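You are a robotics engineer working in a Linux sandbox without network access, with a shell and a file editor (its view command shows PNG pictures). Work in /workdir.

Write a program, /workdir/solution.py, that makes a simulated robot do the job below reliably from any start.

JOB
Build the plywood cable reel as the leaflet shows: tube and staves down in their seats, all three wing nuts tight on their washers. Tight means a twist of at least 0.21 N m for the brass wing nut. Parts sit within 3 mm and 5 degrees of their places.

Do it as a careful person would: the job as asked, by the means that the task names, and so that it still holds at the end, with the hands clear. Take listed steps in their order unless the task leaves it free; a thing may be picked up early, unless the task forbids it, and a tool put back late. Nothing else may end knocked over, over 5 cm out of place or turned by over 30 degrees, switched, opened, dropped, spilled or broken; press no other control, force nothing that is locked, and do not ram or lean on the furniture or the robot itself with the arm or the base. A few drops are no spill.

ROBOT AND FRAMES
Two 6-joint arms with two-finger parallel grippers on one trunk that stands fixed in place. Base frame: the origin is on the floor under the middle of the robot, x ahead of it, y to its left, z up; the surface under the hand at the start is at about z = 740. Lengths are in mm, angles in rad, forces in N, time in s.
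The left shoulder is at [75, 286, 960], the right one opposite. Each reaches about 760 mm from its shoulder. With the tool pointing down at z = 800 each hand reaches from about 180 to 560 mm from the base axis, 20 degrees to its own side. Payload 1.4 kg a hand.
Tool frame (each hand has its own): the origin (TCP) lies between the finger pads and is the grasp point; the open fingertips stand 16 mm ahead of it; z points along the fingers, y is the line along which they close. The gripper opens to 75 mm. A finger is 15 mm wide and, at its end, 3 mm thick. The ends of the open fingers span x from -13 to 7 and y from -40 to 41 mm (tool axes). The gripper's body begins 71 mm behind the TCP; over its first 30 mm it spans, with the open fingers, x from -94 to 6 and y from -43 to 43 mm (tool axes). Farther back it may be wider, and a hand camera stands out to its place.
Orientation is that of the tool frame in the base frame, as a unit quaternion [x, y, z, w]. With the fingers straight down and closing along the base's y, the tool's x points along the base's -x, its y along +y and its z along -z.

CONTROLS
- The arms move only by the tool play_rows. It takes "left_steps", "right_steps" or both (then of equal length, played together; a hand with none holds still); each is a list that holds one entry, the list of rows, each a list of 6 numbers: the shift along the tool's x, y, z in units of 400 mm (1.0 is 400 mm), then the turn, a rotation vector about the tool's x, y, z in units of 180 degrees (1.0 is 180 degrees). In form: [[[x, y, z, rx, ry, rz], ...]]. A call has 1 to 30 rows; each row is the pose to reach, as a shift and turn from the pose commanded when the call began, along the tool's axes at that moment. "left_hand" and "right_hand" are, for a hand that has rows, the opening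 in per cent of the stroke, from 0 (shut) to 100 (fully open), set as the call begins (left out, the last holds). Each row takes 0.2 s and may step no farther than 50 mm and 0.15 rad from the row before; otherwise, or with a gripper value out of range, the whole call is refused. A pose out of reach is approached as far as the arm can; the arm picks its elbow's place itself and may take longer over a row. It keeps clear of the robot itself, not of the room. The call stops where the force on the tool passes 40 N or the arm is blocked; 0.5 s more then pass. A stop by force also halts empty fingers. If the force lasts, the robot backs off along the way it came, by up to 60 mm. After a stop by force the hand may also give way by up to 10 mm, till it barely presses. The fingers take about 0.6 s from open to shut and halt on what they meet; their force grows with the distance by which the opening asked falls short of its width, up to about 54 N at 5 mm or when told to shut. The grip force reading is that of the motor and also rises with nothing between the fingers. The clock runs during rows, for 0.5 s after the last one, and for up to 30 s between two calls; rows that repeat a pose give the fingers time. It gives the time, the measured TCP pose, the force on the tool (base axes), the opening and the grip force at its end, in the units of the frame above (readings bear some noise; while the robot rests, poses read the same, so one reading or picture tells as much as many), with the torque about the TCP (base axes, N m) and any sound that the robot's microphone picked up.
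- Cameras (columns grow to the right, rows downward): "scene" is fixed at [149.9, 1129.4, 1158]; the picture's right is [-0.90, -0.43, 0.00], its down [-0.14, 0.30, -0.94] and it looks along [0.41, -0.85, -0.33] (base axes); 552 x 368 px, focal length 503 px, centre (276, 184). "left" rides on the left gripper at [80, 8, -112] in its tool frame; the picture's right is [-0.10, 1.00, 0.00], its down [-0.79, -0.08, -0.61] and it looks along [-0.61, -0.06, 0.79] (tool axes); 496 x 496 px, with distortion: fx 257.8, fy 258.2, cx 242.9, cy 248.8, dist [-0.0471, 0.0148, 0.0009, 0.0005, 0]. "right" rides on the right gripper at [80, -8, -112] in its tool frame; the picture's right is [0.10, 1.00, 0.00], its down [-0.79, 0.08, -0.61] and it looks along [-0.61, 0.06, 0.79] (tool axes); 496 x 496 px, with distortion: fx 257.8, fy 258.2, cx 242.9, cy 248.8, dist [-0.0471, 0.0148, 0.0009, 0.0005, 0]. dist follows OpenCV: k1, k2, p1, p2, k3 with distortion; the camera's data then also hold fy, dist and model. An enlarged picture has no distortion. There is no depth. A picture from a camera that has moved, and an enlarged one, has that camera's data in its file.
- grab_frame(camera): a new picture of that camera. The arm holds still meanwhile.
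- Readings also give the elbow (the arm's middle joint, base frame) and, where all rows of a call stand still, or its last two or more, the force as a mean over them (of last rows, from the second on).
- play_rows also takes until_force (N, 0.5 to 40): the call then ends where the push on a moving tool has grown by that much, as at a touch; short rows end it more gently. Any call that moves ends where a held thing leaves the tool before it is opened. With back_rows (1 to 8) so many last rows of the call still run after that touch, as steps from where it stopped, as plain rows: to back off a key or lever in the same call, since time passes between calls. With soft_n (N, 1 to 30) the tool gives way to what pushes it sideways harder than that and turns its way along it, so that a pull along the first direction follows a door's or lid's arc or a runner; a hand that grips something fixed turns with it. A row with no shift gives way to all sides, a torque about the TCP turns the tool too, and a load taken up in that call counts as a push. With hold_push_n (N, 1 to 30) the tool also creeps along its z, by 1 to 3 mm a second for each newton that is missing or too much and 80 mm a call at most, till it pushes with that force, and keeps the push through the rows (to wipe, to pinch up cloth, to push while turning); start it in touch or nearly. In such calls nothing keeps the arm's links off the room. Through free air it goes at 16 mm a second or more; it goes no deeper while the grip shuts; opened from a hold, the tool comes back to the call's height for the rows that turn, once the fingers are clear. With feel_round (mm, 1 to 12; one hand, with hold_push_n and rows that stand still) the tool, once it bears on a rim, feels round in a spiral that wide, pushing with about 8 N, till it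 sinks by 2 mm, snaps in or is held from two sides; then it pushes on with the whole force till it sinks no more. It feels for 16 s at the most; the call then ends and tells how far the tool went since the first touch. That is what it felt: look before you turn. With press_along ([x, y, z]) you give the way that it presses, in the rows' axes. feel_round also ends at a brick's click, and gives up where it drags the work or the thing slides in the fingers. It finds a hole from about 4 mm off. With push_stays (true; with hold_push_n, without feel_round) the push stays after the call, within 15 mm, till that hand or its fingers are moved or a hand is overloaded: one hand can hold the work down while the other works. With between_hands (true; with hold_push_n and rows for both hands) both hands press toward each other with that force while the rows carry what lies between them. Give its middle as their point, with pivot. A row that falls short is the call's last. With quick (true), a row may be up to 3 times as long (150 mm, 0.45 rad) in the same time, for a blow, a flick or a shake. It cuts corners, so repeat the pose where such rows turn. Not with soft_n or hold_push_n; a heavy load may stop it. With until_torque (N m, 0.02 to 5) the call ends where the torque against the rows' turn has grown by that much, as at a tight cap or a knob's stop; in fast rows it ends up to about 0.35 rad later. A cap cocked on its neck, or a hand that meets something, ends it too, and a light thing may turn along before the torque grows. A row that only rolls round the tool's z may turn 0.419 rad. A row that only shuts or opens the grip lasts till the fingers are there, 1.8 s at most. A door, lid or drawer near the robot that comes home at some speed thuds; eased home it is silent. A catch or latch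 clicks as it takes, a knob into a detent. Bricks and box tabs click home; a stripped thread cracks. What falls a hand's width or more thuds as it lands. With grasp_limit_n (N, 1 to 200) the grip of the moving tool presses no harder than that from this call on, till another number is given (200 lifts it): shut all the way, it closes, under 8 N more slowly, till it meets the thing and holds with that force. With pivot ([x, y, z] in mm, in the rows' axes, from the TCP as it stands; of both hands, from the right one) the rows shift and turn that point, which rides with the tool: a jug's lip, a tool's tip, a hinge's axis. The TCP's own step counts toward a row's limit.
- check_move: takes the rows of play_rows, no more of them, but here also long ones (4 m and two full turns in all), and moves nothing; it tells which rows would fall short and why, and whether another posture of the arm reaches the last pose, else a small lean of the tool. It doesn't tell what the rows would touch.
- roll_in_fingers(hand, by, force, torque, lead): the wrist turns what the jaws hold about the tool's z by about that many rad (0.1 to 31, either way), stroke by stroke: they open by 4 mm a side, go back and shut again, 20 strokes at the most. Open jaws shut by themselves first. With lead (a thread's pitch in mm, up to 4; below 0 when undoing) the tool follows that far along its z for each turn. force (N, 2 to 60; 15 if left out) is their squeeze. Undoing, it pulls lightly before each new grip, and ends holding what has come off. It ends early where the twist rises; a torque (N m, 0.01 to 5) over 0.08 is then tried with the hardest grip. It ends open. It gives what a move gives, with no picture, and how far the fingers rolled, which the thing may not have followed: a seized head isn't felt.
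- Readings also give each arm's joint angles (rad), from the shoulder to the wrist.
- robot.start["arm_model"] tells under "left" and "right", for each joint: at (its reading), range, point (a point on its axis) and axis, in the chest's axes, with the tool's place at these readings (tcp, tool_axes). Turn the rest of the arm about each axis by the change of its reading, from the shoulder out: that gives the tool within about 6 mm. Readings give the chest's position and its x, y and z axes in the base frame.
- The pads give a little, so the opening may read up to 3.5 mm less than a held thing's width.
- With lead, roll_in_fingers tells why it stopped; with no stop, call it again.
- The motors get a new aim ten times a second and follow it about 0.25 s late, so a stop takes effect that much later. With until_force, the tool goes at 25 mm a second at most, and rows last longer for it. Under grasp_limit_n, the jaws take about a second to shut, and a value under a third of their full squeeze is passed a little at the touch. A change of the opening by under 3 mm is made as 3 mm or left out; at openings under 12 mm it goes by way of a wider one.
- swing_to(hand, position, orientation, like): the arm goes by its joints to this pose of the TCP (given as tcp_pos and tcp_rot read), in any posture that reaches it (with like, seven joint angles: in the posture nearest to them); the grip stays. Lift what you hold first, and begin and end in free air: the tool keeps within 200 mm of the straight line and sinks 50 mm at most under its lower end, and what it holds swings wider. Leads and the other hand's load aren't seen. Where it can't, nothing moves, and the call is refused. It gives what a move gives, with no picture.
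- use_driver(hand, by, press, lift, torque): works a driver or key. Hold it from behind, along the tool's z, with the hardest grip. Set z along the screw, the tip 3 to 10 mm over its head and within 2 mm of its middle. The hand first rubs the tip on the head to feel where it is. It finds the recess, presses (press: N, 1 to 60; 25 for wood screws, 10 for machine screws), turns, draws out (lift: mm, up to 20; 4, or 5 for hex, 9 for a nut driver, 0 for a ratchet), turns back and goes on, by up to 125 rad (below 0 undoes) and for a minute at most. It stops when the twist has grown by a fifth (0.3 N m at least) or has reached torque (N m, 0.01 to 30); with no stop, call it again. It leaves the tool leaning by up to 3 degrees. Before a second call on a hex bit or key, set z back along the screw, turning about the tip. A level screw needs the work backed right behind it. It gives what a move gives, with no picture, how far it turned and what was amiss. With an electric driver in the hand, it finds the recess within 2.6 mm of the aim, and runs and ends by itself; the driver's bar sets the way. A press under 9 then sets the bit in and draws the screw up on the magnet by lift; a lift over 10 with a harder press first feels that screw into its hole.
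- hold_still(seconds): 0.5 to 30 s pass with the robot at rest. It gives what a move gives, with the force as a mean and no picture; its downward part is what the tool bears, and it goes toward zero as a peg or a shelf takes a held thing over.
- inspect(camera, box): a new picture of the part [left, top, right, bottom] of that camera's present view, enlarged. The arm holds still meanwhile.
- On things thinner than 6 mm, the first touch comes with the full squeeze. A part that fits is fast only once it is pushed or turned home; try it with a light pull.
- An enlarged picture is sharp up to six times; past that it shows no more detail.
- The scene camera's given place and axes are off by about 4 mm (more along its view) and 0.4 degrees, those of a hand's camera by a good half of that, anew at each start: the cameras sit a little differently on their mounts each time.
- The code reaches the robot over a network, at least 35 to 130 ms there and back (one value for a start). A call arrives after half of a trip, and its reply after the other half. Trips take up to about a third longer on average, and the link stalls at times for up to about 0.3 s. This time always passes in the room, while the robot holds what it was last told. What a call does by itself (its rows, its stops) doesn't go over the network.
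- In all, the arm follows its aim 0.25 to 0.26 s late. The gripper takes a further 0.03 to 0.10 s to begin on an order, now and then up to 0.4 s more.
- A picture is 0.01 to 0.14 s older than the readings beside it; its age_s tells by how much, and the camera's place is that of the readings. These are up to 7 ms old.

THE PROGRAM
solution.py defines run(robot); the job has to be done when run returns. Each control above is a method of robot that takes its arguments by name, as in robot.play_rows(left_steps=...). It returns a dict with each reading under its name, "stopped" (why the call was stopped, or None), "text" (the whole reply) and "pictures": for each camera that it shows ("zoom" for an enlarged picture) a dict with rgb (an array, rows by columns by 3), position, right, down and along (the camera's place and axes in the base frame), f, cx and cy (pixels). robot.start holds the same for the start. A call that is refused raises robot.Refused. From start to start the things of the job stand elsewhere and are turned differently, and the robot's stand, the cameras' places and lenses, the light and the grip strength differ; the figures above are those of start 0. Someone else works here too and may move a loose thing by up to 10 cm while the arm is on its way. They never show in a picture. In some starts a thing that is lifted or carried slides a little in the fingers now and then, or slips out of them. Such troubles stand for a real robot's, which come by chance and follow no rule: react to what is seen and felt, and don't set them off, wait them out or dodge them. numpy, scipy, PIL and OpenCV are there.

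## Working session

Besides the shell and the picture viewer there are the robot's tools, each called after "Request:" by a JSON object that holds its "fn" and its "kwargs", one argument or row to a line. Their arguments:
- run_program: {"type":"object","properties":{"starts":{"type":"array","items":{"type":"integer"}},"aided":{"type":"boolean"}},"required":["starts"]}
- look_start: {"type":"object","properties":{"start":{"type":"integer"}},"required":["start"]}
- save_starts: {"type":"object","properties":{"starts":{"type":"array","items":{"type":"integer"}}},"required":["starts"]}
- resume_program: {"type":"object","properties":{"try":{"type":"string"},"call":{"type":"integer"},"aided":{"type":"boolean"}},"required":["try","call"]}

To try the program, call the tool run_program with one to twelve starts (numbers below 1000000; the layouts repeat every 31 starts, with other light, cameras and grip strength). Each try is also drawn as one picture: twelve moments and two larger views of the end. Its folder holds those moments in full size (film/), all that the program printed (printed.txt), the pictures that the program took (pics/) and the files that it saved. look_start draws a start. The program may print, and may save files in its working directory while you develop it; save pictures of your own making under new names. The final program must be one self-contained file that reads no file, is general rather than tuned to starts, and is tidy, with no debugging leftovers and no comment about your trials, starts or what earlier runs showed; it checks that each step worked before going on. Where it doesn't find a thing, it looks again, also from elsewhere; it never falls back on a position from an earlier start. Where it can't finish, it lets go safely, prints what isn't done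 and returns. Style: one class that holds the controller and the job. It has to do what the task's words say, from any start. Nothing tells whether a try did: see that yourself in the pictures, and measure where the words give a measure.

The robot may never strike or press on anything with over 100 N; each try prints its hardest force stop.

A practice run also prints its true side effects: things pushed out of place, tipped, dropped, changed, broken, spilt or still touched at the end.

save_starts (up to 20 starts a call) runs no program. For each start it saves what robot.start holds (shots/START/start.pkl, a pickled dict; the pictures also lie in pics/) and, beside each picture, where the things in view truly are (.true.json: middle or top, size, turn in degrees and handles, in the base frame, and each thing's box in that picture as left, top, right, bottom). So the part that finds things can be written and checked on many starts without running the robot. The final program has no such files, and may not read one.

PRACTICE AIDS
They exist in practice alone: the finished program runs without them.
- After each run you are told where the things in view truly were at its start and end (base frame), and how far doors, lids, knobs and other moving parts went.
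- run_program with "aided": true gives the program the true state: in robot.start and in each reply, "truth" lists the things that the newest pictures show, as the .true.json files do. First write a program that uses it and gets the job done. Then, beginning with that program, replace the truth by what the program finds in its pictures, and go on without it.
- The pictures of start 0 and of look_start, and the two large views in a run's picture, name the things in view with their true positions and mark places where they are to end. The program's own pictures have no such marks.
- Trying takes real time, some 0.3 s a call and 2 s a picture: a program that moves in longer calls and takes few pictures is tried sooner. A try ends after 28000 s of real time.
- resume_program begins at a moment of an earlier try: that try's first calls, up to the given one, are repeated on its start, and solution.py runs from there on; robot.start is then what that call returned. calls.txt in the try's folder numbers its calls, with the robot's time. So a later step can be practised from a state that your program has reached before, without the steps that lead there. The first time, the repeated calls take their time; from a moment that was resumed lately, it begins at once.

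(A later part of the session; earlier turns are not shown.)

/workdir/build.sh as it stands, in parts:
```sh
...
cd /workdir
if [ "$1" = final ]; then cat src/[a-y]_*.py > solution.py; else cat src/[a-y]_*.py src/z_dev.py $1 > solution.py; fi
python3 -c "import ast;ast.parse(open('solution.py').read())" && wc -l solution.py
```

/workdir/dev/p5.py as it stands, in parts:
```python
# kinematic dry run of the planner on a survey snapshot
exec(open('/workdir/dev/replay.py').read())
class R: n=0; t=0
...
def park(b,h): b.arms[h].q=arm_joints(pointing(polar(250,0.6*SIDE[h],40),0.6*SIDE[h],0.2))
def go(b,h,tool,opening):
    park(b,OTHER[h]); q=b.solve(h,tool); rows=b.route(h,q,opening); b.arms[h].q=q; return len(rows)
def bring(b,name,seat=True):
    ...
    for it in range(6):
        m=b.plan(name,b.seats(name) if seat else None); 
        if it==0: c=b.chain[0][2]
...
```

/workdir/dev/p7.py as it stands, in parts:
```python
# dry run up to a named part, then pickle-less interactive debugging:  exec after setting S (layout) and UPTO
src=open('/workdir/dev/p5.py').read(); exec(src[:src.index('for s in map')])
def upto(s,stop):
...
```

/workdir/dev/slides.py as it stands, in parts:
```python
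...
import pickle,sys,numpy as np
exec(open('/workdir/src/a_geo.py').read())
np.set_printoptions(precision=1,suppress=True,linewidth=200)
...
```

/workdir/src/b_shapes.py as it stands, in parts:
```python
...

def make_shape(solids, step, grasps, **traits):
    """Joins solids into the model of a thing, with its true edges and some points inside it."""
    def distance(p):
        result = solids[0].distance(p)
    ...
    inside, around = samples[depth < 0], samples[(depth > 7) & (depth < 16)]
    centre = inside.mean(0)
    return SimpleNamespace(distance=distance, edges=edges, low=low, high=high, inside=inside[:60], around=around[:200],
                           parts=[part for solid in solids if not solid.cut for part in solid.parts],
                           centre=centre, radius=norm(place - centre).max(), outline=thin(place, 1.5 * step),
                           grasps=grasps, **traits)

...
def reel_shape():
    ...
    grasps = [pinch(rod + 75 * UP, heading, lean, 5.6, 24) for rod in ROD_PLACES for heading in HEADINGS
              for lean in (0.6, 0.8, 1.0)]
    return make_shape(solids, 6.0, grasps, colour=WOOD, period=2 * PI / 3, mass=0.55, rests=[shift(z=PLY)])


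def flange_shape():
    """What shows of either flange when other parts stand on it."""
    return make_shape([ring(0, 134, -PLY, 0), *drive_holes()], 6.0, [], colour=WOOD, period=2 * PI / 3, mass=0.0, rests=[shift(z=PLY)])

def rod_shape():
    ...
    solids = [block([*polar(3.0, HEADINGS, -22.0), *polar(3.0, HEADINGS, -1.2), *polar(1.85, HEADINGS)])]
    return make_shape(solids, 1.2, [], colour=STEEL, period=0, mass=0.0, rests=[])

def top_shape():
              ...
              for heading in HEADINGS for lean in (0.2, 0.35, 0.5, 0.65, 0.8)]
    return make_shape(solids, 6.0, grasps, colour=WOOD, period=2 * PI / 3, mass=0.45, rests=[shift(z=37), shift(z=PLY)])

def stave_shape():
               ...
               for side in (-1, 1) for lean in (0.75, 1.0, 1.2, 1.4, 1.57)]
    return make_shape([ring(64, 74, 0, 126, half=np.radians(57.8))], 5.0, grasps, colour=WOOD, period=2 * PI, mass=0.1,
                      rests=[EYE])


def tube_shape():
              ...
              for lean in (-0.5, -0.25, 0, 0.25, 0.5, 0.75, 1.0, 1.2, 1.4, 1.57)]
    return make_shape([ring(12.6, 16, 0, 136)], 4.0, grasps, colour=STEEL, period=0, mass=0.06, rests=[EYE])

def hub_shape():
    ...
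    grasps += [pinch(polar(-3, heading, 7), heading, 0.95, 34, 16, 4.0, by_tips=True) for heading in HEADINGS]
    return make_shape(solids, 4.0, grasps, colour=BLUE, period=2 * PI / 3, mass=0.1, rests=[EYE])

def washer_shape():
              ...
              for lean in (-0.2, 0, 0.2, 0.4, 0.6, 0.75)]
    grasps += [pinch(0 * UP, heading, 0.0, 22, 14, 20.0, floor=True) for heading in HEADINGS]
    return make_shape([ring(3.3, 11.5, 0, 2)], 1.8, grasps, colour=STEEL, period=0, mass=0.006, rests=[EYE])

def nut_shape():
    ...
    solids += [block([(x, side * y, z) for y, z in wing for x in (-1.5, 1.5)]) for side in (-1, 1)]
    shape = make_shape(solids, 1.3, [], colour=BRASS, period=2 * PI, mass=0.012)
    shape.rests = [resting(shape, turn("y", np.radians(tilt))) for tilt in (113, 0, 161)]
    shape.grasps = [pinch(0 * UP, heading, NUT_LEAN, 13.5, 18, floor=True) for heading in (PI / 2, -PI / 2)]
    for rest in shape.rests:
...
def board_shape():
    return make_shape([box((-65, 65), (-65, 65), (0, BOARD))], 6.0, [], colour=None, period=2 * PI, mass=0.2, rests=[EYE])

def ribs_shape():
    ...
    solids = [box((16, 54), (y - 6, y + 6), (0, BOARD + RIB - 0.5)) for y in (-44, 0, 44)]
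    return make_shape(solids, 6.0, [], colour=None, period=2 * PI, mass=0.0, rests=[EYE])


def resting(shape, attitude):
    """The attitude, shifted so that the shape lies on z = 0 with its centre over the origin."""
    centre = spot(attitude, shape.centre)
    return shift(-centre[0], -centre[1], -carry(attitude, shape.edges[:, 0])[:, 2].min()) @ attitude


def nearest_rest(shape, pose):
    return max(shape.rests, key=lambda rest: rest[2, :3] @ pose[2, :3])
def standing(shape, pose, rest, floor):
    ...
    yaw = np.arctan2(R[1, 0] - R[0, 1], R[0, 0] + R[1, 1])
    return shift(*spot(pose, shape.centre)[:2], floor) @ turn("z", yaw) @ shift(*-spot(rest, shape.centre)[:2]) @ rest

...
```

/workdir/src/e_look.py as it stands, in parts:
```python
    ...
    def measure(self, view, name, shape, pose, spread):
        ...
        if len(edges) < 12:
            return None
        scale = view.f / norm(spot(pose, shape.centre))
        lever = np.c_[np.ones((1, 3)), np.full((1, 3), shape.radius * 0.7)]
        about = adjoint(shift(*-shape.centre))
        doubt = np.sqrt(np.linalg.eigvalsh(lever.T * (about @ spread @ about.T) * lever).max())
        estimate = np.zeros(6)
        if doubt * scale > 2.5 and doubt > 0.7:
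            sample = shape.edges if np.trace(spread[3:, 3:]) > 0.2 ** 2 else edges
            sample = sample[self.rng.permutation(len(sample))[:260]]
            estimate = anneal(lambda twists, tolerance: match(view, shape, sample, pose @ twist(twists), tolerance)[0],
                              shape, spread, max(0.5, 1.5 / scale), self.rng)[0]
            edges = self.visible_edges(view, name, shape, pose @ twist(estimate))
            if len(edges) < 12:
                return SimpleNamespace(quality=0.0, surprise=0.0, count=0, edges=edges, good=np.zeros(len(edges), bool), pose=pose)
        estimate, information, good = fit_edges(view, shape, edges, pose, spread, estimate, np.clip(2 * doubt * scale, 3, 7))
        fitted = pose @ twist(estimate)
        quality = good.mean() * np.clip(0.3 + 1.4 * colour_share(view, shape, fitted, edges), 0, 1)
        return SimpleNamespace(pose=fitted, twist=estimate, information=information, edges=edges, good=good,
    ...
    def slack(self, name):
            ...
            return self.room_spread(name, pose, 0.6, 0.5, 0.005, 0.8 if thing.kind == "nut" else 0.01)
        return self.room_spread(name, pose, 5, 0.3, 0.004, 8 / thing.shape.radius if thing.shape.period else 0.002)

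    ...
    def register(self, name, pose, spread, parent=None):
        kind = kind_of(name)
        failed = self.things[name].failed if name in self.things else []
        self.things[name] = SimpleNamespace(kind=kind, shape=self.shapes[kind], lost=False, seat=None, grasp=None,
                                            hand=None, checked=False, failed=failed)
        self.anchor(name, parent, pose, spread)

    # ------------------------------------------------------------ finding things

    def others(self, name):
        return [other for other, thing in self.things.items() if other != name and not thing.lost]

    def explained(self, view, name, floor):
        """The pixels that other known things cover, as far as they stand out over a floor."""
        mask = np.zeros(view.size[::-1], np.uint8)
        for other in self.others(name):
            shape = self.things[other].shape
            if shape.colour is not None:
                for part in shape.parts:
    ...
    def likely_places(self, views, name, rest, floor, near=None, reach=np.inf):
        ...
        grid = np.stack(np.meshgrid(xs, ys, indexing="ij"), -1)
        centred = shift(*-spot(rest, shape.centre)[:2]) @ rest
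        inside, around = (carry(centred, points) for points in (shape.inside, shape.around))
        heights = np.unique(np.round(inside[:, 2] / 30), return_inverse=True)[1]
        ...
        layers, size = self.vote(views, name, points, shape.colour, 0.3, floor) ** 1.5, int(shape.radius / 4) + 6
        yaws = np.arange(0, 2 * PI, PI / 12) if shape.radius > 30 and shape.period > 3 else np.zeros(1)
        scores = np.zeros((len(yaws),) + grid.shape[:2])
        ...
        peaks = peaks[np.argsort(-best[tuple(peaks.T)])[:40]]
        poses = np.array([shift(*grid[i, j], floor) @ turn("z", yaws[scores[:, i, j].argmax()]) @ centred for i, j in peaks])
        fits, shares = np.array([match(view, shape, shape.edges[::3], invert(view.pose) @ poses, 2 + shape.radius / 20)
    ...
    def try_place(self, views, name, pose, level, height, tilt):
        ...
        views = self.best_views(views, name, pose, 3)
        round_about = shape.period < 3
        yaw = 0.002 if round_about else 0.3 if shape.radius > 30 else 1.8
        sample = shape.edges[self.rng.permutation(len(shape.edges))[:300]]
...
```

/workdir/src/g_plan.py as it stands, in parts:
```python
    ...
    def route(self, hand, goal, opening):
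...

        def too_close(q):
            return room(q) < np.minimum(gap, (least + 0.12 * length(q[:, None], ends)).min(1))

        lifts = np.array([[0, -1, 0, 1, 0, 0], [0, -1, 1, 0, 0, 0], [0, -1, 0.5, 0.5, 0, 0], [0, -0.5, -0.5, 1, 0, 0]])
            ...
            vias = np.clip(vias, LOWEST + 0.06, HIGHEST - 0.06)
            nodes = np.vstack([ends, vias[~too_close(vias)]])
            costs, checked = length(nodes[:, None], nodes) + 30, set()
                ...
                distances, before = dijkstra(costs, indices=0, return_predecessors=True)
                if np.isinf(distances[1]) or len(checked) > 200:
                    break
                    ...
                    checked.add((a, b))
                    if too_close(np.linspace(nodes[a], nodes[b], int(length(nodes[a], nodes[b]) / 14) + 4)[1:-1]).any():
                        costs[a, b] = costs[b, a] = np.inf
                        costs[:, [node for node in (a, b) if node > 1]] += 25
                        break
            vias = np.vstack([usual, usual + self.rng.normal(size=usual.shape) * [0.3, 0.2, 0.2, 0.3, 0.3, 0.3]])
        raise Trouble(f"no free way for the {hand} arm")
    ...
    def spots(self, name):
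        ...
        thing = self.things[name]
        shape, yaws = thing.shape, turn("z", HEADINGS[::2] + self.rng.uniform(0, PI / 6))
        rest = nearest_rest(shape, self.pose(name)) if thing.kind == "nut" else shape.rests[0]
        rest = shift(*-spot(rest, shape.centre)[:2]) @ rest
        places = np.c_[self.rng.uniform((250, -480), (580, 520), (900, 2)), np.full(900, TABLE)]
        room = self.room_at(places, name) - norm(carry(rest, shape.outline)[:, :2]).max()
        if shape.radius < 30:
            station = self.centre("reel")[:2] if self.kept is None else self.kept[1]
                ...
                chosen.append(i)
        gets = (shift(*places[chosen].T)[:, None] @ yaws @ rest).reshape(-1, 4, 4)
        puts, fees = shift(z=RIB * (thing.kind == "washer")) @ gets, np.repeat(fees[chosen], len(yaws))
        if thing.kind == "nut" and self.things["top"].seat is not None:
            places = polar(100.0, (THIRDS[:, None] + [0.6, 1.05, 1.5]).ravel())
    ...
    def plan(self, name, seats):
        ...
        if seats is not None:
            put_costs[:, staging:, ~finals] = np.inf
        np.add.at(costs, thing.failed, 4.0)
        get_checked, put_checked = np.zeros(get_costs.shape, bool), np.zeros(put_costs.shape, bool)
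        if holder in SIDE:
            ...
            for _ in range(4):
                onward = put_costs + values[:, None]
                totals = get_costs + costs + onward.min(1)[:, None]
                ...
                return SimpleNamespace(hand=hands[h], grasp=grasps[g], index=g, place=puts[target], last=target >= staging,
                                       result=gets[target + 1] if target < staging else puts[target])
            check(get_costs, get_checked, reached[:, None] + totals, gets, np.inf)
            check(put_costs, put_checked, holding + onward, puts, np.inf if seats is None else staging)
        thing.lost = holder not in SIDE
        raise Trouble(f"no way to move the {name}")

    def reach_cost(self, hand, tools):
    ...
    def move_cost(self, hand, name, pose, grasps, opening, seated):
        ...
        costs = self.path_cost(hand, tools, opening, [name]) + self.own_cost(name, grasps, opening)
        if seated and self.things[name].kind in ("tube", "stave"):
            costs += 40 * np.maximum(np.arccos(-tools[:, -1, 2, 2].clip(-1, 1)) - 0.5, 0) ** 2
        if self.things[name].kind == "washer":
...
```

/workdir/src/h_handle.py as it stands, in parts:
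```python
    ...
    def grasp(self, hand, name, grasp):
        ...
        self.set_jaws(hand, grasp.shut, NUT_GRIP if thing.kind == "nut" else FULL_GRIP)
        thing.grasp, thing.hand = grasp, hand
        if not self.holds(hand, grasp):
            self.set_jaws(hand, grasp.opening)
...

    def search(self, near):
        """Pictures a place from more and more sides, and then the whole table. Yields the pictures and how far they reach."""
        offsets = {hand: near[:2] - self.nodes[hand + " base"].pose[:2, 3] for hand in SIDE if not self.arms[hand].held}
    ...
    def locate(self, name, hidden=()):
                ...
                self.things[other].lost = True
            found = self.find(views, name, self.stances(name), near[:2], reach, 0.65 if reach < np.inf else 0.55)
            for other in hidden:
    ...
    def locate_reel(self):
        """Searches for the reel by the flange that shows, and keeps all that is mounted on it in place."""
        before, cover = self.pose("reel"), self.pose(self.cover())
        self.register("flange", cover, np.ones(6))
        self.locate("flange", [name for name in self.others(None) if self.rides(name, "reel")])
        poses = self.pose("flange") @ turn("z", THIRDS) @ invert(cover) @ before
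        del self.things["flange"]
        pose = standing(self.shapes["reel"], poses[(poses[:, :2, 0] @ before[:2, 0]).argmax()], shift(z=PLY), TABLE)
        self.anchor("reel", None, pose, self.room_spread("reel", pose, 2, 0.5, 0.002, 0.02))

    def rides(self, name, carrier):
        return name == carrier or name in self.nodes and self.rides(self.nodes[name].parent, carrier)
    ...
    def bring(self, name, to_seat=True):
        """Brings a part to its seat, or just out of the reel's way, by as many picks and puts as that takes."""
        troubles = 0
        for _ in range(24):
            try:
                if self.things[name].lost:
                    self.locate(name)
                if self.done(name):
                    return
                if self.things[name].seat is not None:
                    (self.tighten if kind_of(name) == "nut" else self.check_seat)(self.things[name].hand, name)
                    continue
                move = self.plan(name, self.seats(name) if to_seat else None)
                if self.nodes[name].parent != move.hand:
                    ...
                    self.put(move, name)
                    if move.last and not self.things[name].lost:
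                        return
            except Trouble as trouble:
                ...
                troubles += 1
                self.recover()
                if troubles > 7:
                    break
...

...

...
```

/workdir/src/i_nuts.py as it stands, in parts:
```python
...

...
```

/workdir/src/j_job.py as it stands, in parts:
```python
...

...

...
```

```bash
cd /workdir && cat > /tmp/e1.py <<'E'
import sys; sys.path.insert(0,'/workdir/dev')
from ed import sub
# shapes
sub('b_shapes.py','''    return make_shape([ring(64, 74, 0, 126, half=np.radians(57.8))], 5.0, grasps, colour=WOOD, period=2 * PI, mass=0.1,
                      rests=[EYE])
''','''    return make_shape([ring(64, 74, 0, 126, half=np.radians(57.8))], 5.0, grasps, WOOD, 2 * PI, 0.1, (0, 90, -90))
''')
sub('b_shapes.py','''make_shape([ring(12.6, 16, 0, 136)], 4.0, grasps, colour=STEEL, period=0, mass=0.06, rests=[EYE])''','''make_shape([ring(12.6, 16, 0, 136)], 4.0, grasps, STEEL, 0, 0.06, (0, 90))''')
sub('b_shapes.py','''make_shape(solids, 6.0, grasps, colour=WOOD, period=2 * PI / 3, mass=0.55, rests=[shift(z=PLY)])''','''make_shape(solids, 6.0, grasps, WOOD, 2 * PI / 3, 0.55)''')
sub('b_shapes.py','''6.0, [], colour=WOOD, period=2 * PI / 3, mass=0.0, rests=[shift(z=PLY)])''','''6.0, [], WOOD, 2 * PI / 3)''')
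sub('b_shapes.py','''1.2, [], colour=STEEL, period=0, mass=0.0, rests=[])''','''1.2, [], STEEL, 0)''')
sub('b_shapes.py','''colour=WOOD, period=2 * PI / 3, mass=0.45, rests=[shift(z=37), shift(z=PLY)])''','''WOOD, 2 * PI / 3, 0.45)''')
sub('b_shapes.py','''colour=BLUE, period=2 * PI / 3, mass=0.1, rests=[EYE])''','''BLUE, 2 * PI / 3, 0.1)''')
sub('b_shapes.py','''colour=STEEL, period=0, mass=0.006, rests=[EYE])''','''STEEL, 0, 0.006)''')
sub('b_shapes.py','''[], colour=BRASS, period=2 * PI, mass=0.012)
    shape.rests = [resting(shape, turn("y", np.radians(tilt))) for tilt in (113, 0, 161)]
''','''[], BRASS, 2 * PI, 0.012, (113, 0, 161))
''')
sub('b_shapes.py','''[], colour=None, period=2 * PI, mass=0.2, rests=[EYE])''','''[])''')
sub('b_shapes.py','''[], colour=None, period=2 * PI, mass=0.0, rests=[EYE])''','''[])''')
sub('b_shapes.py','''def resting(shape, attitude):
    """The attitude, shifted so that the shape lies on z = 0 with its centre over the origin."""
    centre = spot(attitude, shape.centre)
    return shift(-centre[0], -centre[1], -carry(attitude, shape.edges[:, 0])[:, 2].min()) @ attitude


''','')
sub('b_shapes.py','''    grasps += [pinch(0 * UP, heading, 0.0, 22, 14, 20.0, floor=True) for heading in HEADINGS]
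''','''    grasps += [pinch(0 * UP, heading, lean, 22, 14, 20 + 10 * lean, floor=True) for heading in HEADINGS
               for lean in (0, 0.3, 0.6, 0.8)]
''')
sub('b_shapes.py','''              for lean in (0.6, 0.8, 1.0)]
''','''              for lean in (0.6, 0.8, 1.0)]
    grasps += [pinch(rod + 137 * UP, heading, lean, 5.6, 14, by_tips=True, final=False) for rod in ROD_PLACES
               for heading in HEADINGS for lean in (0.3, 0.6, 0.9)]
''')
sub('a_geo.py','''def make_shape(solids, step, grasps, **traits):
    """Joins solids into the model of a thing, with its true edges and some points inside it."""
''','''def make_shape(solids, step, grasps, colour=None, period=2 * PI, mass=0.0, tilts=(0,)):
    """Joins solids into the model of a thing, with its true edges and some points inside it.

    It looks the same after a turn by the period (0: by any angle), and can rest on a floor at each of the tilts (degrees).
    """
''')
sub('a_geo.py','''    centre = inside.mean(0)
''','''    centre = inside.mean(0)
    rests = [shift(*-spot(attitude, centre)[:2], -carry(attitude, place)[:, 2].min()) @ attitude
             for attitude in turn("y", np.radians(tilts))]
''')
sub('a_geo.py','''                           grasps=grasps, **traits)''','''                           grasps=grasps, colour=colour, period=period, mass=mass, rests=rests)''')
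sub('b_shapes.py','''@ turn("z", yaw) @ shift(*-spot(rest, shape.centre)[:2]) @ rest''','''@ turn("z", yaw) @ rest''')
sub('g_plan.py','''        rest = shift(*-spot(rest, shape.centre)[:2]) @ rest
''','')
sub('e_look.py','''        centred = shift(*-spot(rest, shape.centre)[:2]) @ rest
        inside, around = (carry(centred, points)''','''        inside, around = (carry(rest, points)''')
sub('e_look.py','''.argmax()]) @ centred for i''','''.argmax()]) @ rest for i''')
sub('e_look.py','''if shape.radius > 30 and shape.period > 3 else''','''if shape.radius > 30 and not looks_round(shape, rest) else''')
sub('e_look.py','''        round_about = shape.period < 3
''','''        round_about = looks_round(shape, pose)
''')
sub('e_look.py','''        return self.room_spread(name, pose, 5, 0.3, 0.004, 8 / thing.shape.radius if thing.shape.period else 0.002)''',
'''        featureless = thing.shape.period == 0 and looks_round(thing.shape, pose)
        return self.room_spread(name, pose, 5, 0.3, 0.004, 0.002 if featureless else 8 / thing.shape.radius)''')
sub('b_shapes.py','''def nearest_rest(''','''def looks_round(shape, pose):
    return shape.period < PI and pose[2, 2] > 0.7


def nearest_rest(''')
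sub('e_look.py','''        failed = self.things[name].failed if name in self.things else []
        self.things[name] = SimpleNamespace(kind=kind, shape=self.shapes[kind], lost=False, seat=None, grasp=None,
                                            hand=None, checked=False, failed=failed)
''','''        thing = self.things.setdefault(name, SimpleNamespace(kind=kind, shape=self.shapes[kind], failed=[], balks=[]))
        thing.lost, thing.seat, thing.checked = False, None, False
''')
sub('j_job.py','''        kind = kind_of(name)
        rests = self.shapes[kind].rests
        if kind == "top":
            return [(rests[0], TABLE, 0.12)]
        if kind == "flange":
            return [(rests[0], self.pose(self.cover())[2, 3] - PLY, 0.004)]
        if kind in ("washer", "nut"):
            floors = [TABLE + 2, TABLE + 10] + [self.pose("top")[2, 3] + 1] * (self.things["top"].seat is not None)
            return [(EYE, TABLE + BOARD + RIB, 0.01)] * (kind == "washer") + [(rest, floor, 0.04) for floor in floors for rest in rests]
        return [(rests[0], TABLE, 0.002 if kind == "reel" else 0.004)]
''','''        kind = kind_of(name)
        rests, deck = self.shapes[kind].rests, TABLE + PLY
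        if fallen and self.things["top"].seat is not None:
            deck = self.pose("top")[2, 3]
        if kind == "flange":
            return [(rests[0], deck - PLY, 0.004)]
        if kind == "top":
            floors = [TABLE + REST_HEIGHT] + fallen * [TABLE + 5, deck + 125, deck + ROD_TOP - 8]
            return [(rests[0], floor, 0.12) for floor in floors]
        if kind in ("washer", "nut"):
            floors = [TABLE + 2, TABLE + 10] + [deck + 1] * (deck > TABLE + PLY)
            usual = [(rest, floor, 0.04) for floor in floors for rest in rests] + [(rests[0], TABLE + 3, 0.3)]
            return [(rests[0], TABLE + BOARD + RIB, 0.01)] * (kind == "washer") + usual
        if kind == "reel" or not fallen:
            return [(rests[0], TABLE, 0.002 if kind == "reel" else 0.004)]
        return [(rest, floor, tilt) for floor, tilt in ((TABLE, 0.004), (TABLE + 8, 0.12), (deck + 6, 0.12)) for rest in rests]
''')
sub('j_job.py','def stances(self, name):','def stances(self, name, fallen):')
sub('j_job.py','self.stances(name)):','self.stances(name, False)):')
sub('h_handle.py','self.stances(name), near','self.stances(name, True), near')
# planning
sub('g_plan.py','''            put_costs[:, staging:, ~finals] = np.inf
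''','''            put_costs[:, staging:, ~finals] = np.inf
        balks = np.array([8.0 * thing.balks.count(hand) for hand in hands])[:, None, None] * (np.arange(len(puts)) >= staging)[:, None]
''')
sub('g_plan.py','''onward = put_costs + values[:, None]''','''onward = put_costs + balks + values[:, None]''')
sub('g_plan.py','''                                       result=gets[target + 1] if target < staging else puts[target])''','''                                       result=gets[target + 1] if target < staging else puts[target], cost=totals[h, 0, g])''')
sub('g_plan.py','''        thing.lost = holder not in SIDE
        raise Trouble(f"no way to move the {name}")
''','''        return None

    def next_move(self, name, seats):
        """Plans a thing's next move. Both ends of a tube or stave are alike, so one that lies may be taken by either."""
        thing, node = self.things[name], self.nodes[name]
        moves = [(self.plan(name, seats), node.pose)]
        if thing.kind in ("tube", "stave") and node.parent is None and abs(node.pose[2, 2]) < 0.7:
            node.pose = node.pose @ shift(z=thing.shape.high[2]) @ turn("x", PI)
            moves.append((self.plan(name, seats), node.pose))
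        move, pose = min(moves, key=lambda pair: pair[0].cost if pair[0] else np.inf)
        if len(moves) > 1:
            self.anchor(name, None, pose, self.room_spread(name, pose, 2, 1.5, 0.03, 0.03))
        if move is None:
            thing.lost = node.parent not in SIDE
            raise Trouble(f"no way to move the {name}")
        return move
''')
sub('g_plan.py','''        if seated and self.things[name].kind in ("tube", "stave"):
''','''        if seated:
            costs += (np.maximum(norm((pose - self.nodes[hand + " base"].pose)[:, :2, 3]) - 480, 0) / 40) ** 2
        if seated and self.things[name].kind in ("tube", "stave"):
''')
sub('h_handle.py','move = self.plan(name, self.seats(name) if to_seat else None)','move = self.next_move(name, self.seats(name) if to_seat else None)')
sub('h_handle.py','''        thing.grasp, thing.hand = grasp, hand
''','''        thing.grasp, thing.hand, thing.taken_at = grasp, hand, self.pose(hand)
''')
sub('h_handle.py','''    def search(self, near):
''','''    def put_back(self, hand):
        """Returns the held thing to where it was picked up."""
        arm = self.arms[hand]
        thing = self.things[arm.held]
        hover, near, goal = (shift(z=height) @ thing.taken_at for height in (HOVER, 0.4 * HOVER, 0))
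        self.travel(hand, hover)
        arm.way_out = [near, hover]
        self.touch_down(hand, goal, (3, None, 0.05, 0.1), [near])
        self.let_go(hand)
        thing.lost = True

    def search(self, near):
''')
sub('h_handle.py','''        troubles = 0
        for _ in range(24):
            try:
                if self.things[name].lost:
                    self.locate(name)
                if self.done(name):
                    return
                if self.things[name].seat is not None:
                    (self.tighten if kind_of(name) == "nut" else self.check_seat)(self.things[name].hand, name)
                    continue
''','''        thing, troubles, balks = self.things[name], 0, 0
        for _ in range(30):
            try:
                if balks > 1 and self.nodes[name].parent in SIDE:
                    balks = 0
                    self.put_back(thing.hand)
                if to_seat and not self.stationed and self.nodes[name].parent not in SIDE:
                    self.station_reel()
                if thing.lost:
                    self.locate(name)
                if thing.checked:
                    return
                if thing.seat is not None:
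                    (self.tighten if thing.kind == "nut" else self.check_seat)(thing.hand, name)
                    continue
''')
sub('h_handle.py','''                    if move.last and not self.things[name].lost:
''','''                    if move.last and not thing.lost:
''')
sub('h_handle.py','''                self.recover()
                if troubles > 7:
                    break
''','''                self.recover()
                if self.nodes[name].parent in SIDE:
                    thing.balks.append(thing.hand)
                    balks += 1
                if troubles > 8:
                    break
''')
sub('h_handle.py','''shift(z=PLY), TABLE)
        self.anchor("reel", None, pose, self.room_spread("reel", pose, 2, 0.5, 0.002, 0.02))
''','''shift(z=PLY), TABLE)
        self.anchor("reel", None, pose, self.room_spread("reel", pose, 2, 0.5, 0.002, 0.02))
        self.stationed = norm((pose - before)[:2, 3]) < 20
''')
sub('d_estimate.py','        self.kept = None\n','        self.kept, self.stationed = None, False\n')
sub('j_job.py','''        grasps = self.shapes["reel"].grasps
''','''        bare = all(thing.seat is None for thing in self.things.values())
        grasps = [grasp for grasp in self.shapes["reel"].grasps if grasp.final == bare]
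''')
sub('j_job.py','''            self.things["reel"].lost = not self.look(hand, ["reel"])["reel"]
''','''            if not self.look(hand, [self.cover()])[self.cover()]:
                self.locate_reel()
''')
sub('j_job.py','''        for _ in range(5):
            try:
                if self.things["reel"].lost:
                    self.locate("reel")
                place, blockers = self.choose_station()
                if norm(place - self.centre("reel")[:2]) < 14:
                    return
''','''        for _ in range(5):
            try:
                if self.things["reel"].lost:
                    self.locate_reel()
                place, blockers = self.choose_station()
                if norm(place - self.centre("reel")[:2]) < 14:
                    break
''')
sub('j_job.py','''                self.kept = None

''','''                self.kept = None
        self.stationed = True

''')
sub('h_handle.py','''        self.stationed = norm''','''        self.things["reel"].lost = False
        self.stationed = norm''')
sub('h_handle.py','''        self.locate("flange", [name for name in self.others(None) if self.rides(name, "reel")])
''','''        try:
            self.locate("flange", [name for name in self.others(None) if self.rides(name, "reel")])
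        finally:
            del self.things["flange"]
''')
sub('h_handle.py','''        del self.things["flange"]
        pose = standing''','''        pose = standing''')
sub('j_job.py','''                if arm.held:
                    self.bring(arm.held, to_seat=False)
''','''                if arm.held:
                    self.put_back(hand)
''')
sub('j_job.py','''                if not self.done(name):
                    try:''','''                if not self.things[name].checked:
                    try:''')
sub('j_job.py','''    def done(self, name):
        return self.things[name].checked

''','')
sub('j_job.py','not self.done(name)]','not self.things[name].checked]')
sub('z_dev.py',"'done' if self.done(name) else ''","'done' if self.things[name].checked else ''")
sub('z_dev.py',"checked=t.seat is not None, failed=[]).items(): vars(t).setdefault(k, v)","checked=t.seat is not None, failed=[], balks=[]).items(): vars(t).setdefault(k, v)\n        vars(self).setdefault('stationed', True)")
sub('z_dev.py',"        self.say('plan', name, ' '","        if m: self.say('plan', name, ' '")
sub('/workdir/dev/p5.py','m=b.plan(name,','m=b.next_move(name,')
E
python3 /tmp/e1.py && export OMP_NUM_THREADS=1 && (python3 dev/p5.py 2 3 5 10 > /tmp/d1.txt 2>&1 &) ; python3 dev/p5.py 22 11 12 21 > /tmp/d2.txt 2>&1; sleep 20; cat /tmp/d1.txt /tmp/d2.txt | tr '|' '\n' | grep -E '^[0-9]|!!!|SHADE|Error|line'
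```

```text
2 tube 4 L(43>43,11,15) 2s 
 !!! stave 1 no free way for the right arm 
3 !!! shade no way to move the nut 1 
 !!! nut 1 no way to move the nut 1 
5 !!! shade no way to move the nut 2 
 !!! nut 1 no way to move the nut 1 
 !!! nut 2 no way to move the nut 2
10 !!! shade no way to move the nut 2 
 !!! nut 2 no way to move the nut 2
  File "/workdir/dev/p5.py", line 26, in <module>
  File "/tmp/all_3607.py", line 2417, in restore
  File "/tmp/all_3607.py", line 337, in reel_shape
TypeError: make_shape() takes 3 positional arguments but 6 were givenTraceback (most recent call last):
  File "/tmp/e1.py", line 37, in <module>
    sub('a_geo.py','''def make_shape(solids, step, grasps, **traits):
    ~~~^^^^^^^^^^^^^^^^^^^^^^^^^^^^^^^^^^^^^^^^^^^^^^^^^^^^^^^^^^^^^^
        """Joins solids into the model of a thing, with its true edges and some points inside it."""
        ^^^^^^^^^^^^^^^^^^^^^^^^^^^^^^^^^^^^^^^^^^^^^^^^^^^^^^^^^^^^^^^^^^^^^^^^^^^^^^^^^^^^^^^^^^^^
    ...<4 lines>...
        """
        ^^^
    ''')
    ^^^^
  File "/workdir/dev/ed.py", line 3, in sub
    s=open(f).read(); assert s.count(a)>=1,(f,a); assert n==0 or s.count(a)==n,(f,a,s.count(a)); open(f,'w').write(s.replace(a,b))
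                             ^^^^^^^^^^^^^
AssertionError: ('/workdir/src/a_geo.py', 'def make_shape(solids, step, grasps, **traits):\n    """Joins solids into the model of a thing, with its true edges and some points inside it."""\n')
```

```bash
cd /workdir && grep -n "def make_shape" src/*.py; python3 - <<'E'
s=open('/tmp/e1.py').read()
i=s.index("sub('a_geo.py','''def make_shape")
open('/tmp/e2.py','w').write("import sys; sys.path.insert(0,'/workdir/dev')\nfrom ed import sub\n"+s[i:].replace("'a_geo.py'","'b_shapes.py'"))
E
python3 /tmp/e2.py && export OMP_NUM_THREADS=1 && { python3 dev/p5.py 2 3 5 10 > /tmp/d1.txt 2>&1 & python3 dev/p5.py 22 11 12 21 > /tmp/d2.txt 2>&1; wait; } ; cat /tmp/d1.txt /tmp/d2.txt | tr '|' '\n' | grep -E '^[0-9]|!!!|SHADE|Error|line'
```

```text
src/b_shapes.py:76:def make_shape(solids, step, grasps, **traits):
2 tube 4 L(43>43,11,15) 2s 
3 tube 4 L(43>43,12,14) 3s 
 !!! stave 0 no free way for the left arm 
5 tube 3 L(29>29,11,15) 2s 
 !!! nut 1 no way to move the nut 1 
10 tube 3 L(29>29,10,10) 1s 
22 tube 4 L(43>43,13,16) 2s 
11 tube 11 L(57>57,13,21) 2s 
12 hub 6 R(23>23,11,10) 0s 
 !!! nut 2 no way to move the nut 2
21 tube 11 L(57>57,13,13) L(0>0,11,17) 3s 
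```

```bash
cd /workdir && sed -i 's/argmax()\], shift(z=PLY), TABLE)/argmax()], shape.rests[0], TABLE)/; s/pose = standing(self.shapes\["reel"\], poses/pose = standing(shape, poses/; s/        before, cover = self.pose("reel"), self.pose(self.cover())/        shape, before, cover = self.shapes["reel"], self.pose("reel"), self.pose(self.cover())/' src/h_handle.py && cat > /tmp/q.py <<'E'
__name__='x'
exec(open('/workdir/dev/p8.py').read())
FULL=True
b=upto(3,'stave 0')
orig=b.route
def route(hand,goal,opening):
    try: return orig(hand,goal,opening)
    except Trouble:
        a=b.arms[hand]; print(hand,a.held,'from',a.q.round(2),why(b,hand,a.q,opening,(),a.held,True),'to',goal.round(2),why(b,hand,goal,opening,(),a.held,True), b.pose(hand)[:3,3].round(), b.chain); raise
b.route=route
try: print(bring(b,'stave 0'))
except Trouble as e: print(e)
FULL=False
b=upto(5,'nut 0'); print(b.lying('nut 1').round(2)); blockers(b,'nut 1'); print(b.plan('nut 1',None) is None, b.plan('nut 1',b.seats('nut 1')) is None)
E
python3 /tmp/q.py
```

```text
left stave 0 from [-1.14  0.75 -0.49  0.93  0.35 -0.63] platform:41 stave 1:45 table:48 to [-0.18  0.11  0.45  0.99  0.54 -1.46] reel:29 rod 0:35 table:41 [ 303. -146.  905.] [('left', np.int64(132), np.float64(0.4), array([432., 260., 746.]))]
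no free way for the left arm
[[   0.63   -0.75   -0.22  548.28]
 [  -0.71   -0.66    0.24 -127.48]
 [  -0.33    0.     -0.95  757.39]
 [   0.      0.      0.      1.  ]]
   nut 1 left 6 [(201, 'table:1 board:1 ribs:10', 'lean 50', np.float64(0.0)), (192, 'table:0 ribs:1 board:8', 'lean 47', np.float64(0.0)), (186, 'table:0 board:31 ribs:35', 'lean 45', np.float64(0.0))] best up 0.997
   nut 1 right 44 [(207, 'table:2 ribs:27 board:28', 'lean 50', np.float64(0.0)), (206, 'table:2 board:36 ribs:51', 'lean 36', np.float64(0.0)), (204, 'table:2 board:31 ribs:31', 'lean 50', np.float64(0.0))] best up 0.997
False True
```

```bash
cd /workdir && cat > /tmp/q.py <<'E'
__name__='x'
exec(open('/workdir/dev/p8.py').read())
FULL=True
b=upto(3,'stave 0')
orig=b.route
def route(hand,goal,opening):
    try: return orig(hand,goal,opening)
    except Trouble:
        a=b.arms[hand]; ends=np.array([a.q,goal])
        for n in ('reel','rod 0','rod 1','rod 2','stave 0','stave 1','stave 2'): print(n,b.centre(n).round())
        for d in ([0]*6,[0,-.2,.1,.1,0,0],[0,-.4,.2,.2,0,0],[0,-.4,0,.4,0,0]):
            print(d)
            for q in np.linspace(*ends+d,9): print('    ',why(b,hand,q,opening,(),a.held,True), spot(b.pose(hand+' base')@arm_frames(b.true_joints(hand,q))[6]@b.nodes[a.held].pose,b.things[a.held].shape.centre).round())
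        raise
b.route=route
try: print(bring(b,'stave 0'))
except Trouble as e: print(e)
E
python3 /tmp/q.py
```

```text
reel [434. 259. 747.]
rod 0 [407. 301. 888.]
rod 1 [409. 218. 888.]
rod 2 [480. 261. 888.]
stave 0 [ 330. -188.  852.]
stave 1 [ 427. -106.  803.]
stave 2 [ 602. -150.  803.]
[0, 0, 0, 0, 0, 0]
     platform:41 stave 1:45 table:48 [ 330. -188.  852.]
     stave 1:-5 board:44 table:51 [ 378. -128.  854.]
     stave 1:-5 washer 2:36 ribs:37 [414. -63. 856.]
     stave 1:26 nut 2:37 washer 0:37 [439.   6. 857.]
     nut 2:34 ribs:39 washer 1:41 [452.  77. 857.]
     reel:38 tube:45 board:45 [453. 146. 855.]
     reel:-2 rod 1:-1 tube:16 [442. 213. 853.]
     reel:6 rod 2:7 tube:7 [420. 275. 849.]
     reel:29 rod 0:35 table:41 [389. 331. 845.]
[0, -0.2, 0.1, 0.1, 0, 0]
     platform:22 stave 1:45 board:76 [ 312. -151.  909.]
     stave 1:-4 board:45 platform:48 [354. -92. 908.]
     stave 1:27 board:45 ribs:45 [385. -28. 906.]
     stave 1:42 board:45 ribs:45 [406.  38. 903.]
     reel:45 board:45 ribs:74 [414. 104. 899.]
     rod 1:30 reel:31 tube:45 [412. 169. 893.]
     tube:1 reel:15 rod 1:26 [399. 231. 886.]
     reel:2 rod 0:2 tube:6 [376. 288. 878.]
     rod 0:42 reel:42 tube:45 [344. 338. 869.]
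[0, -0.4, 0.2, 0.2, 0, 0]
     platform:-0 stave 1:59 board:91 [ 290. -106.  957.]
     platform:20 stave 1:28 board:60 [326. -49. 953.]
     stave 1:34 platform:37 board:47 [353.  11. 947.]
     platform:51 board:52 stave 1:62 [368.  73. 939.]
     reel:45 platform:62 rod 1:65 [373. 134. 931.]
     rod 1:18 reel:19 tube:45 [368. 194. 921.]
     tube:10 rod 1:10 reel:11 [353. 250. 909.]
     rod 0:12 reel:13 tube:40 [329. 301. 897.]
     reel:45 tube:52 rest:55 [298. 346. 883.]
[0, -0.4, 0, 0.4, 0, 0]
     platform:-6 stave 1:96 heldplat:116 [ 283.  -95. 1006.]
     platform:14 stave 1:70 board:106 [ 320.  -40. 1002.]
     platform:31 stave 1:66 board:96 [346.  18. 996.]
     platform:46 stave 1:95 board:97 [362.  77. 989.]
     platform:58 reel:69 rod 1:70 [368. 137. 980.]
     rod 1:21 reel:36 tube:46 [364. 196. 971.]
     rod 1:13 tube:18 reel:22 [351. 251. 960.]
     rod 0:13 reel:19 tube:43 [329. 301. 947.]
     reel:45 rod 0:60 tube:63 [300. 345. 934.]
no free way for the left arm
```

```bash
cd /workdir && cat > /tmp/e1.py <<'E'
import sys; sys.path.insert(0,'/workdir/dev')
from ed import sub
sub('g_plan.py','''        def too_close(q):
            return room(q) < np.minimum(gap, (least + 0.12 * length(q[:, None], ends)).min(1))
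''','''        def lack(q):
            return np.minimum(gap, (least + 0.12 * length(q[:, None], ends)).min(1)) - room(q)
''')
sub('g_plan.py','vias[~too_close(vias)]])','vias[lack(vias) <= 0]])')
sub('g_plan.py','''                    if too_close(np.linspace(nodes[a], nodes[b], int(length(nodes[a], nodes[b]) / 14) + 4)[1:-1]).any():
                        costs[a, b] = costs[b, a] = np.inf
                        costs[:, [node for node in (a, b) if node > 1]] += 25
                        break
''','''                    steps = np.linspace(nodes[a], nodes[b], int(length(nodes[a], nodes[b]) / 14) + 4)[1:-1]
                    lacks = lack(steps)
                    if lacks.max() > 0:
                        worst, scaled = steps[lacks.argmax()] * JOINT_LEVERS, nodes * JOINT_LEVERS
                        costs[segment_distance(worst, scaled[:, None], scaled) < 4 + 1.5 * lacks.max()] = np.inf
                        costs[:, [node for node in (a, b) if node > 1]] += 15
                        break
''')
sub('g_plan.py','len(checked) > 200','len(checked) > 300')
sub('g_plan.py','''        shape, yaws = thing.shape, turn("z", HEADINGS[::2] + self.rng.uniform(0, PI / 6))
        rest = nearest_rest(shape, self.pose(name)) if thing.kind == "nut" else shape.rests[0]
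''','''        shape, yaws = thing.shape, turn("z", HEADINGS[::2] + self.rng.uniform(0, PI / 6))
        rests = shape.rests[:1]
        if thing.kind == "nut" and nearest_rest(shape, self.pose(name)) is not rests[0]:
            rests = rests + [nearest_rest(shape, self.pose(name))]
        attitudes = np.vstack([yaws @ rest for rest in rests])
''')
sub('g_plan.py','norm(carry(rest, shape.outline)[:, :2]).max()','norm(carry(rests[0], shape.outline)[:, :2]).max()')
sub('g_plan.py','''[:, None] @ yaws @ rest).reshape(-1, 4, 4)
        puts, fees = shift(z=RIB * (thing.kind == "washer")) @ gets, np.repeat(fees[chosen], len(yaws))
''','''[:, None] @ attitudes).reshape(-1, 4, 4)
        puts, fees = shift(z={"washer": RIB, "nut": 4}.get(thing.kind, 0)) @ gets, np.repeat(fees[chosen], len(attitudes))
''')
E
python3 /tmp/e1.py; sed -i 's/^def go(b,h,tool,opening):/RT=[]\ndef go(b,h,tool,opening):/; s/rows=b.route(h,q,opening);/t0=time.time(); rows=b.route(h,q,opening); RT.append((time.time()-t0,len(rows)));/' dev/p5.py; cat >> dev/p5.py <<'E'
    print(s,'routes: max %.1fs mean %.2fs rows %.1f'%(max(r[0] for r in RT),np.mean([r[0] for r in RT]),np.mean([r[1] for r in RT]))); RT.clear()
E
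export OMP_NUM_THREADS=1; { python3 dev/p5.py 0 1 2 3 4 5 6 7 8 9 10 11 12 13 > /tmp/d1.txt 2>&1 & python3 dev/p5.py 14 15 16 17 18 19 20 21 22 23 26 27 29 30 > /tmp/d2.txt 2>&1; wait; } ; cat /tmp/d1.txt /tmp/d2.txt | tr '|' '\n' | grep -E 'routes|!!!|SHADE|Error|line'
```

```text
0 routes: max 0.2s mean 0.04s rows 17.0
1 routes: max 0.2s mean 0.04s rows 14.6
2 routes: max 0.3s mean 0.04s rows 16.4
3 routes: max 0.3s mean 0.04s rows 16.7
4 routes: max 0.2s mean 0.03s rows 17.1
5 routes: max 0.1s mean 0.03s rows 16.1
6 routes: max 0.1s mean 0.03s rows 16.9
7 routes: max 0.3s mean 0.04s rows 17.0
8 routes: max 0.4s mean 0.04s rows 15.4
9 routes: max 0.1s mean 0.03s rows 15.5
10 routes: max 0.1s mean 0.03s rows 16.7
11 routes: max 0.2s mean 0.03s rows 16.1
 !!! nut 2 no way to move the nut 2
12 routes: max 0.1s mean 0.03s rows 15.4
13 routes: max 0.2s mean 0.04s rows 15.2
14 routes: max 0.1s mean 0.04s rows 17.9
15 routes: max 0.2s mean 0.04s rows 16.1
16 routes: max 0.1s mean 0.03s rows 16.2
17 routes: max 0.2s mean 0.03s rows 15.2
18 routes: max 0.1s mean 0.03s rows 14.9
19 routes: max 0.4s mean 0.05s rows 16.3
20 routes: max 0.1s mean 0.03s rows 15.9
21 routes: max 0.1s mean 0.03s rows 16.0
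22 routes: max 0.2s mean 0.03s rows 15.9
23 routes: max 0.4s mean 0.04s rows 16.2
26 routes: max 0.1s mean 0.03s rows 15.6
27 routes: max 0.3s mean 0.04s rows 17.4
29 routes: max 0.3s mean 0.04s rows 17.1
30 routes: max 0.2s mean 0.03s rows 16.7
```

```bash
cd /workdir && cat > /tmp/e1.py <<'E'
import sys; sys.path.insert(0,'/workdir/dev')
from ed import sub
sub('i_nuts.py','def tighten(self, hand, name):','def tighten(self, hand, name, twist_so_far=0.0):')
sub('i_nuts.py','start, twists = now, [0.0]','start, twists = now, [twist_so_far]')
sub('i_nuts.py','            turned = start - now\n','            turned, twist_so_far = start - now, twists[-1]\n')
E
python3 /tmp/e1.py; cat > dev/t_all2.py <<'E'
class Again(Dev):
    def finish(self):
        for name in PARTS[-3:]:
            if self.things[name].checked:
                try:
                    self.say('AGAIN', name, np.round(self.nut_state(name, self.nodes[name].parent), 2))
                    self.tighten(self.things[name].hand, name, TIGHT - 0.01)
                    self.say('AFTER', name, np.round(self.nut_state(name, self.nodes[name].parent), 2))
                except Trouble as e:
                    print(e); self.recover()
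        super().finish()


def run(robot):
    b = Again(Recorder(robot))
    try:
        b.build()
    except Exception:
        traceback.print_exc(limit=-4)
    finally:
        b.dump()
E
./build.sh dev/t_all2.py
```

```text
2505 solution.py
```

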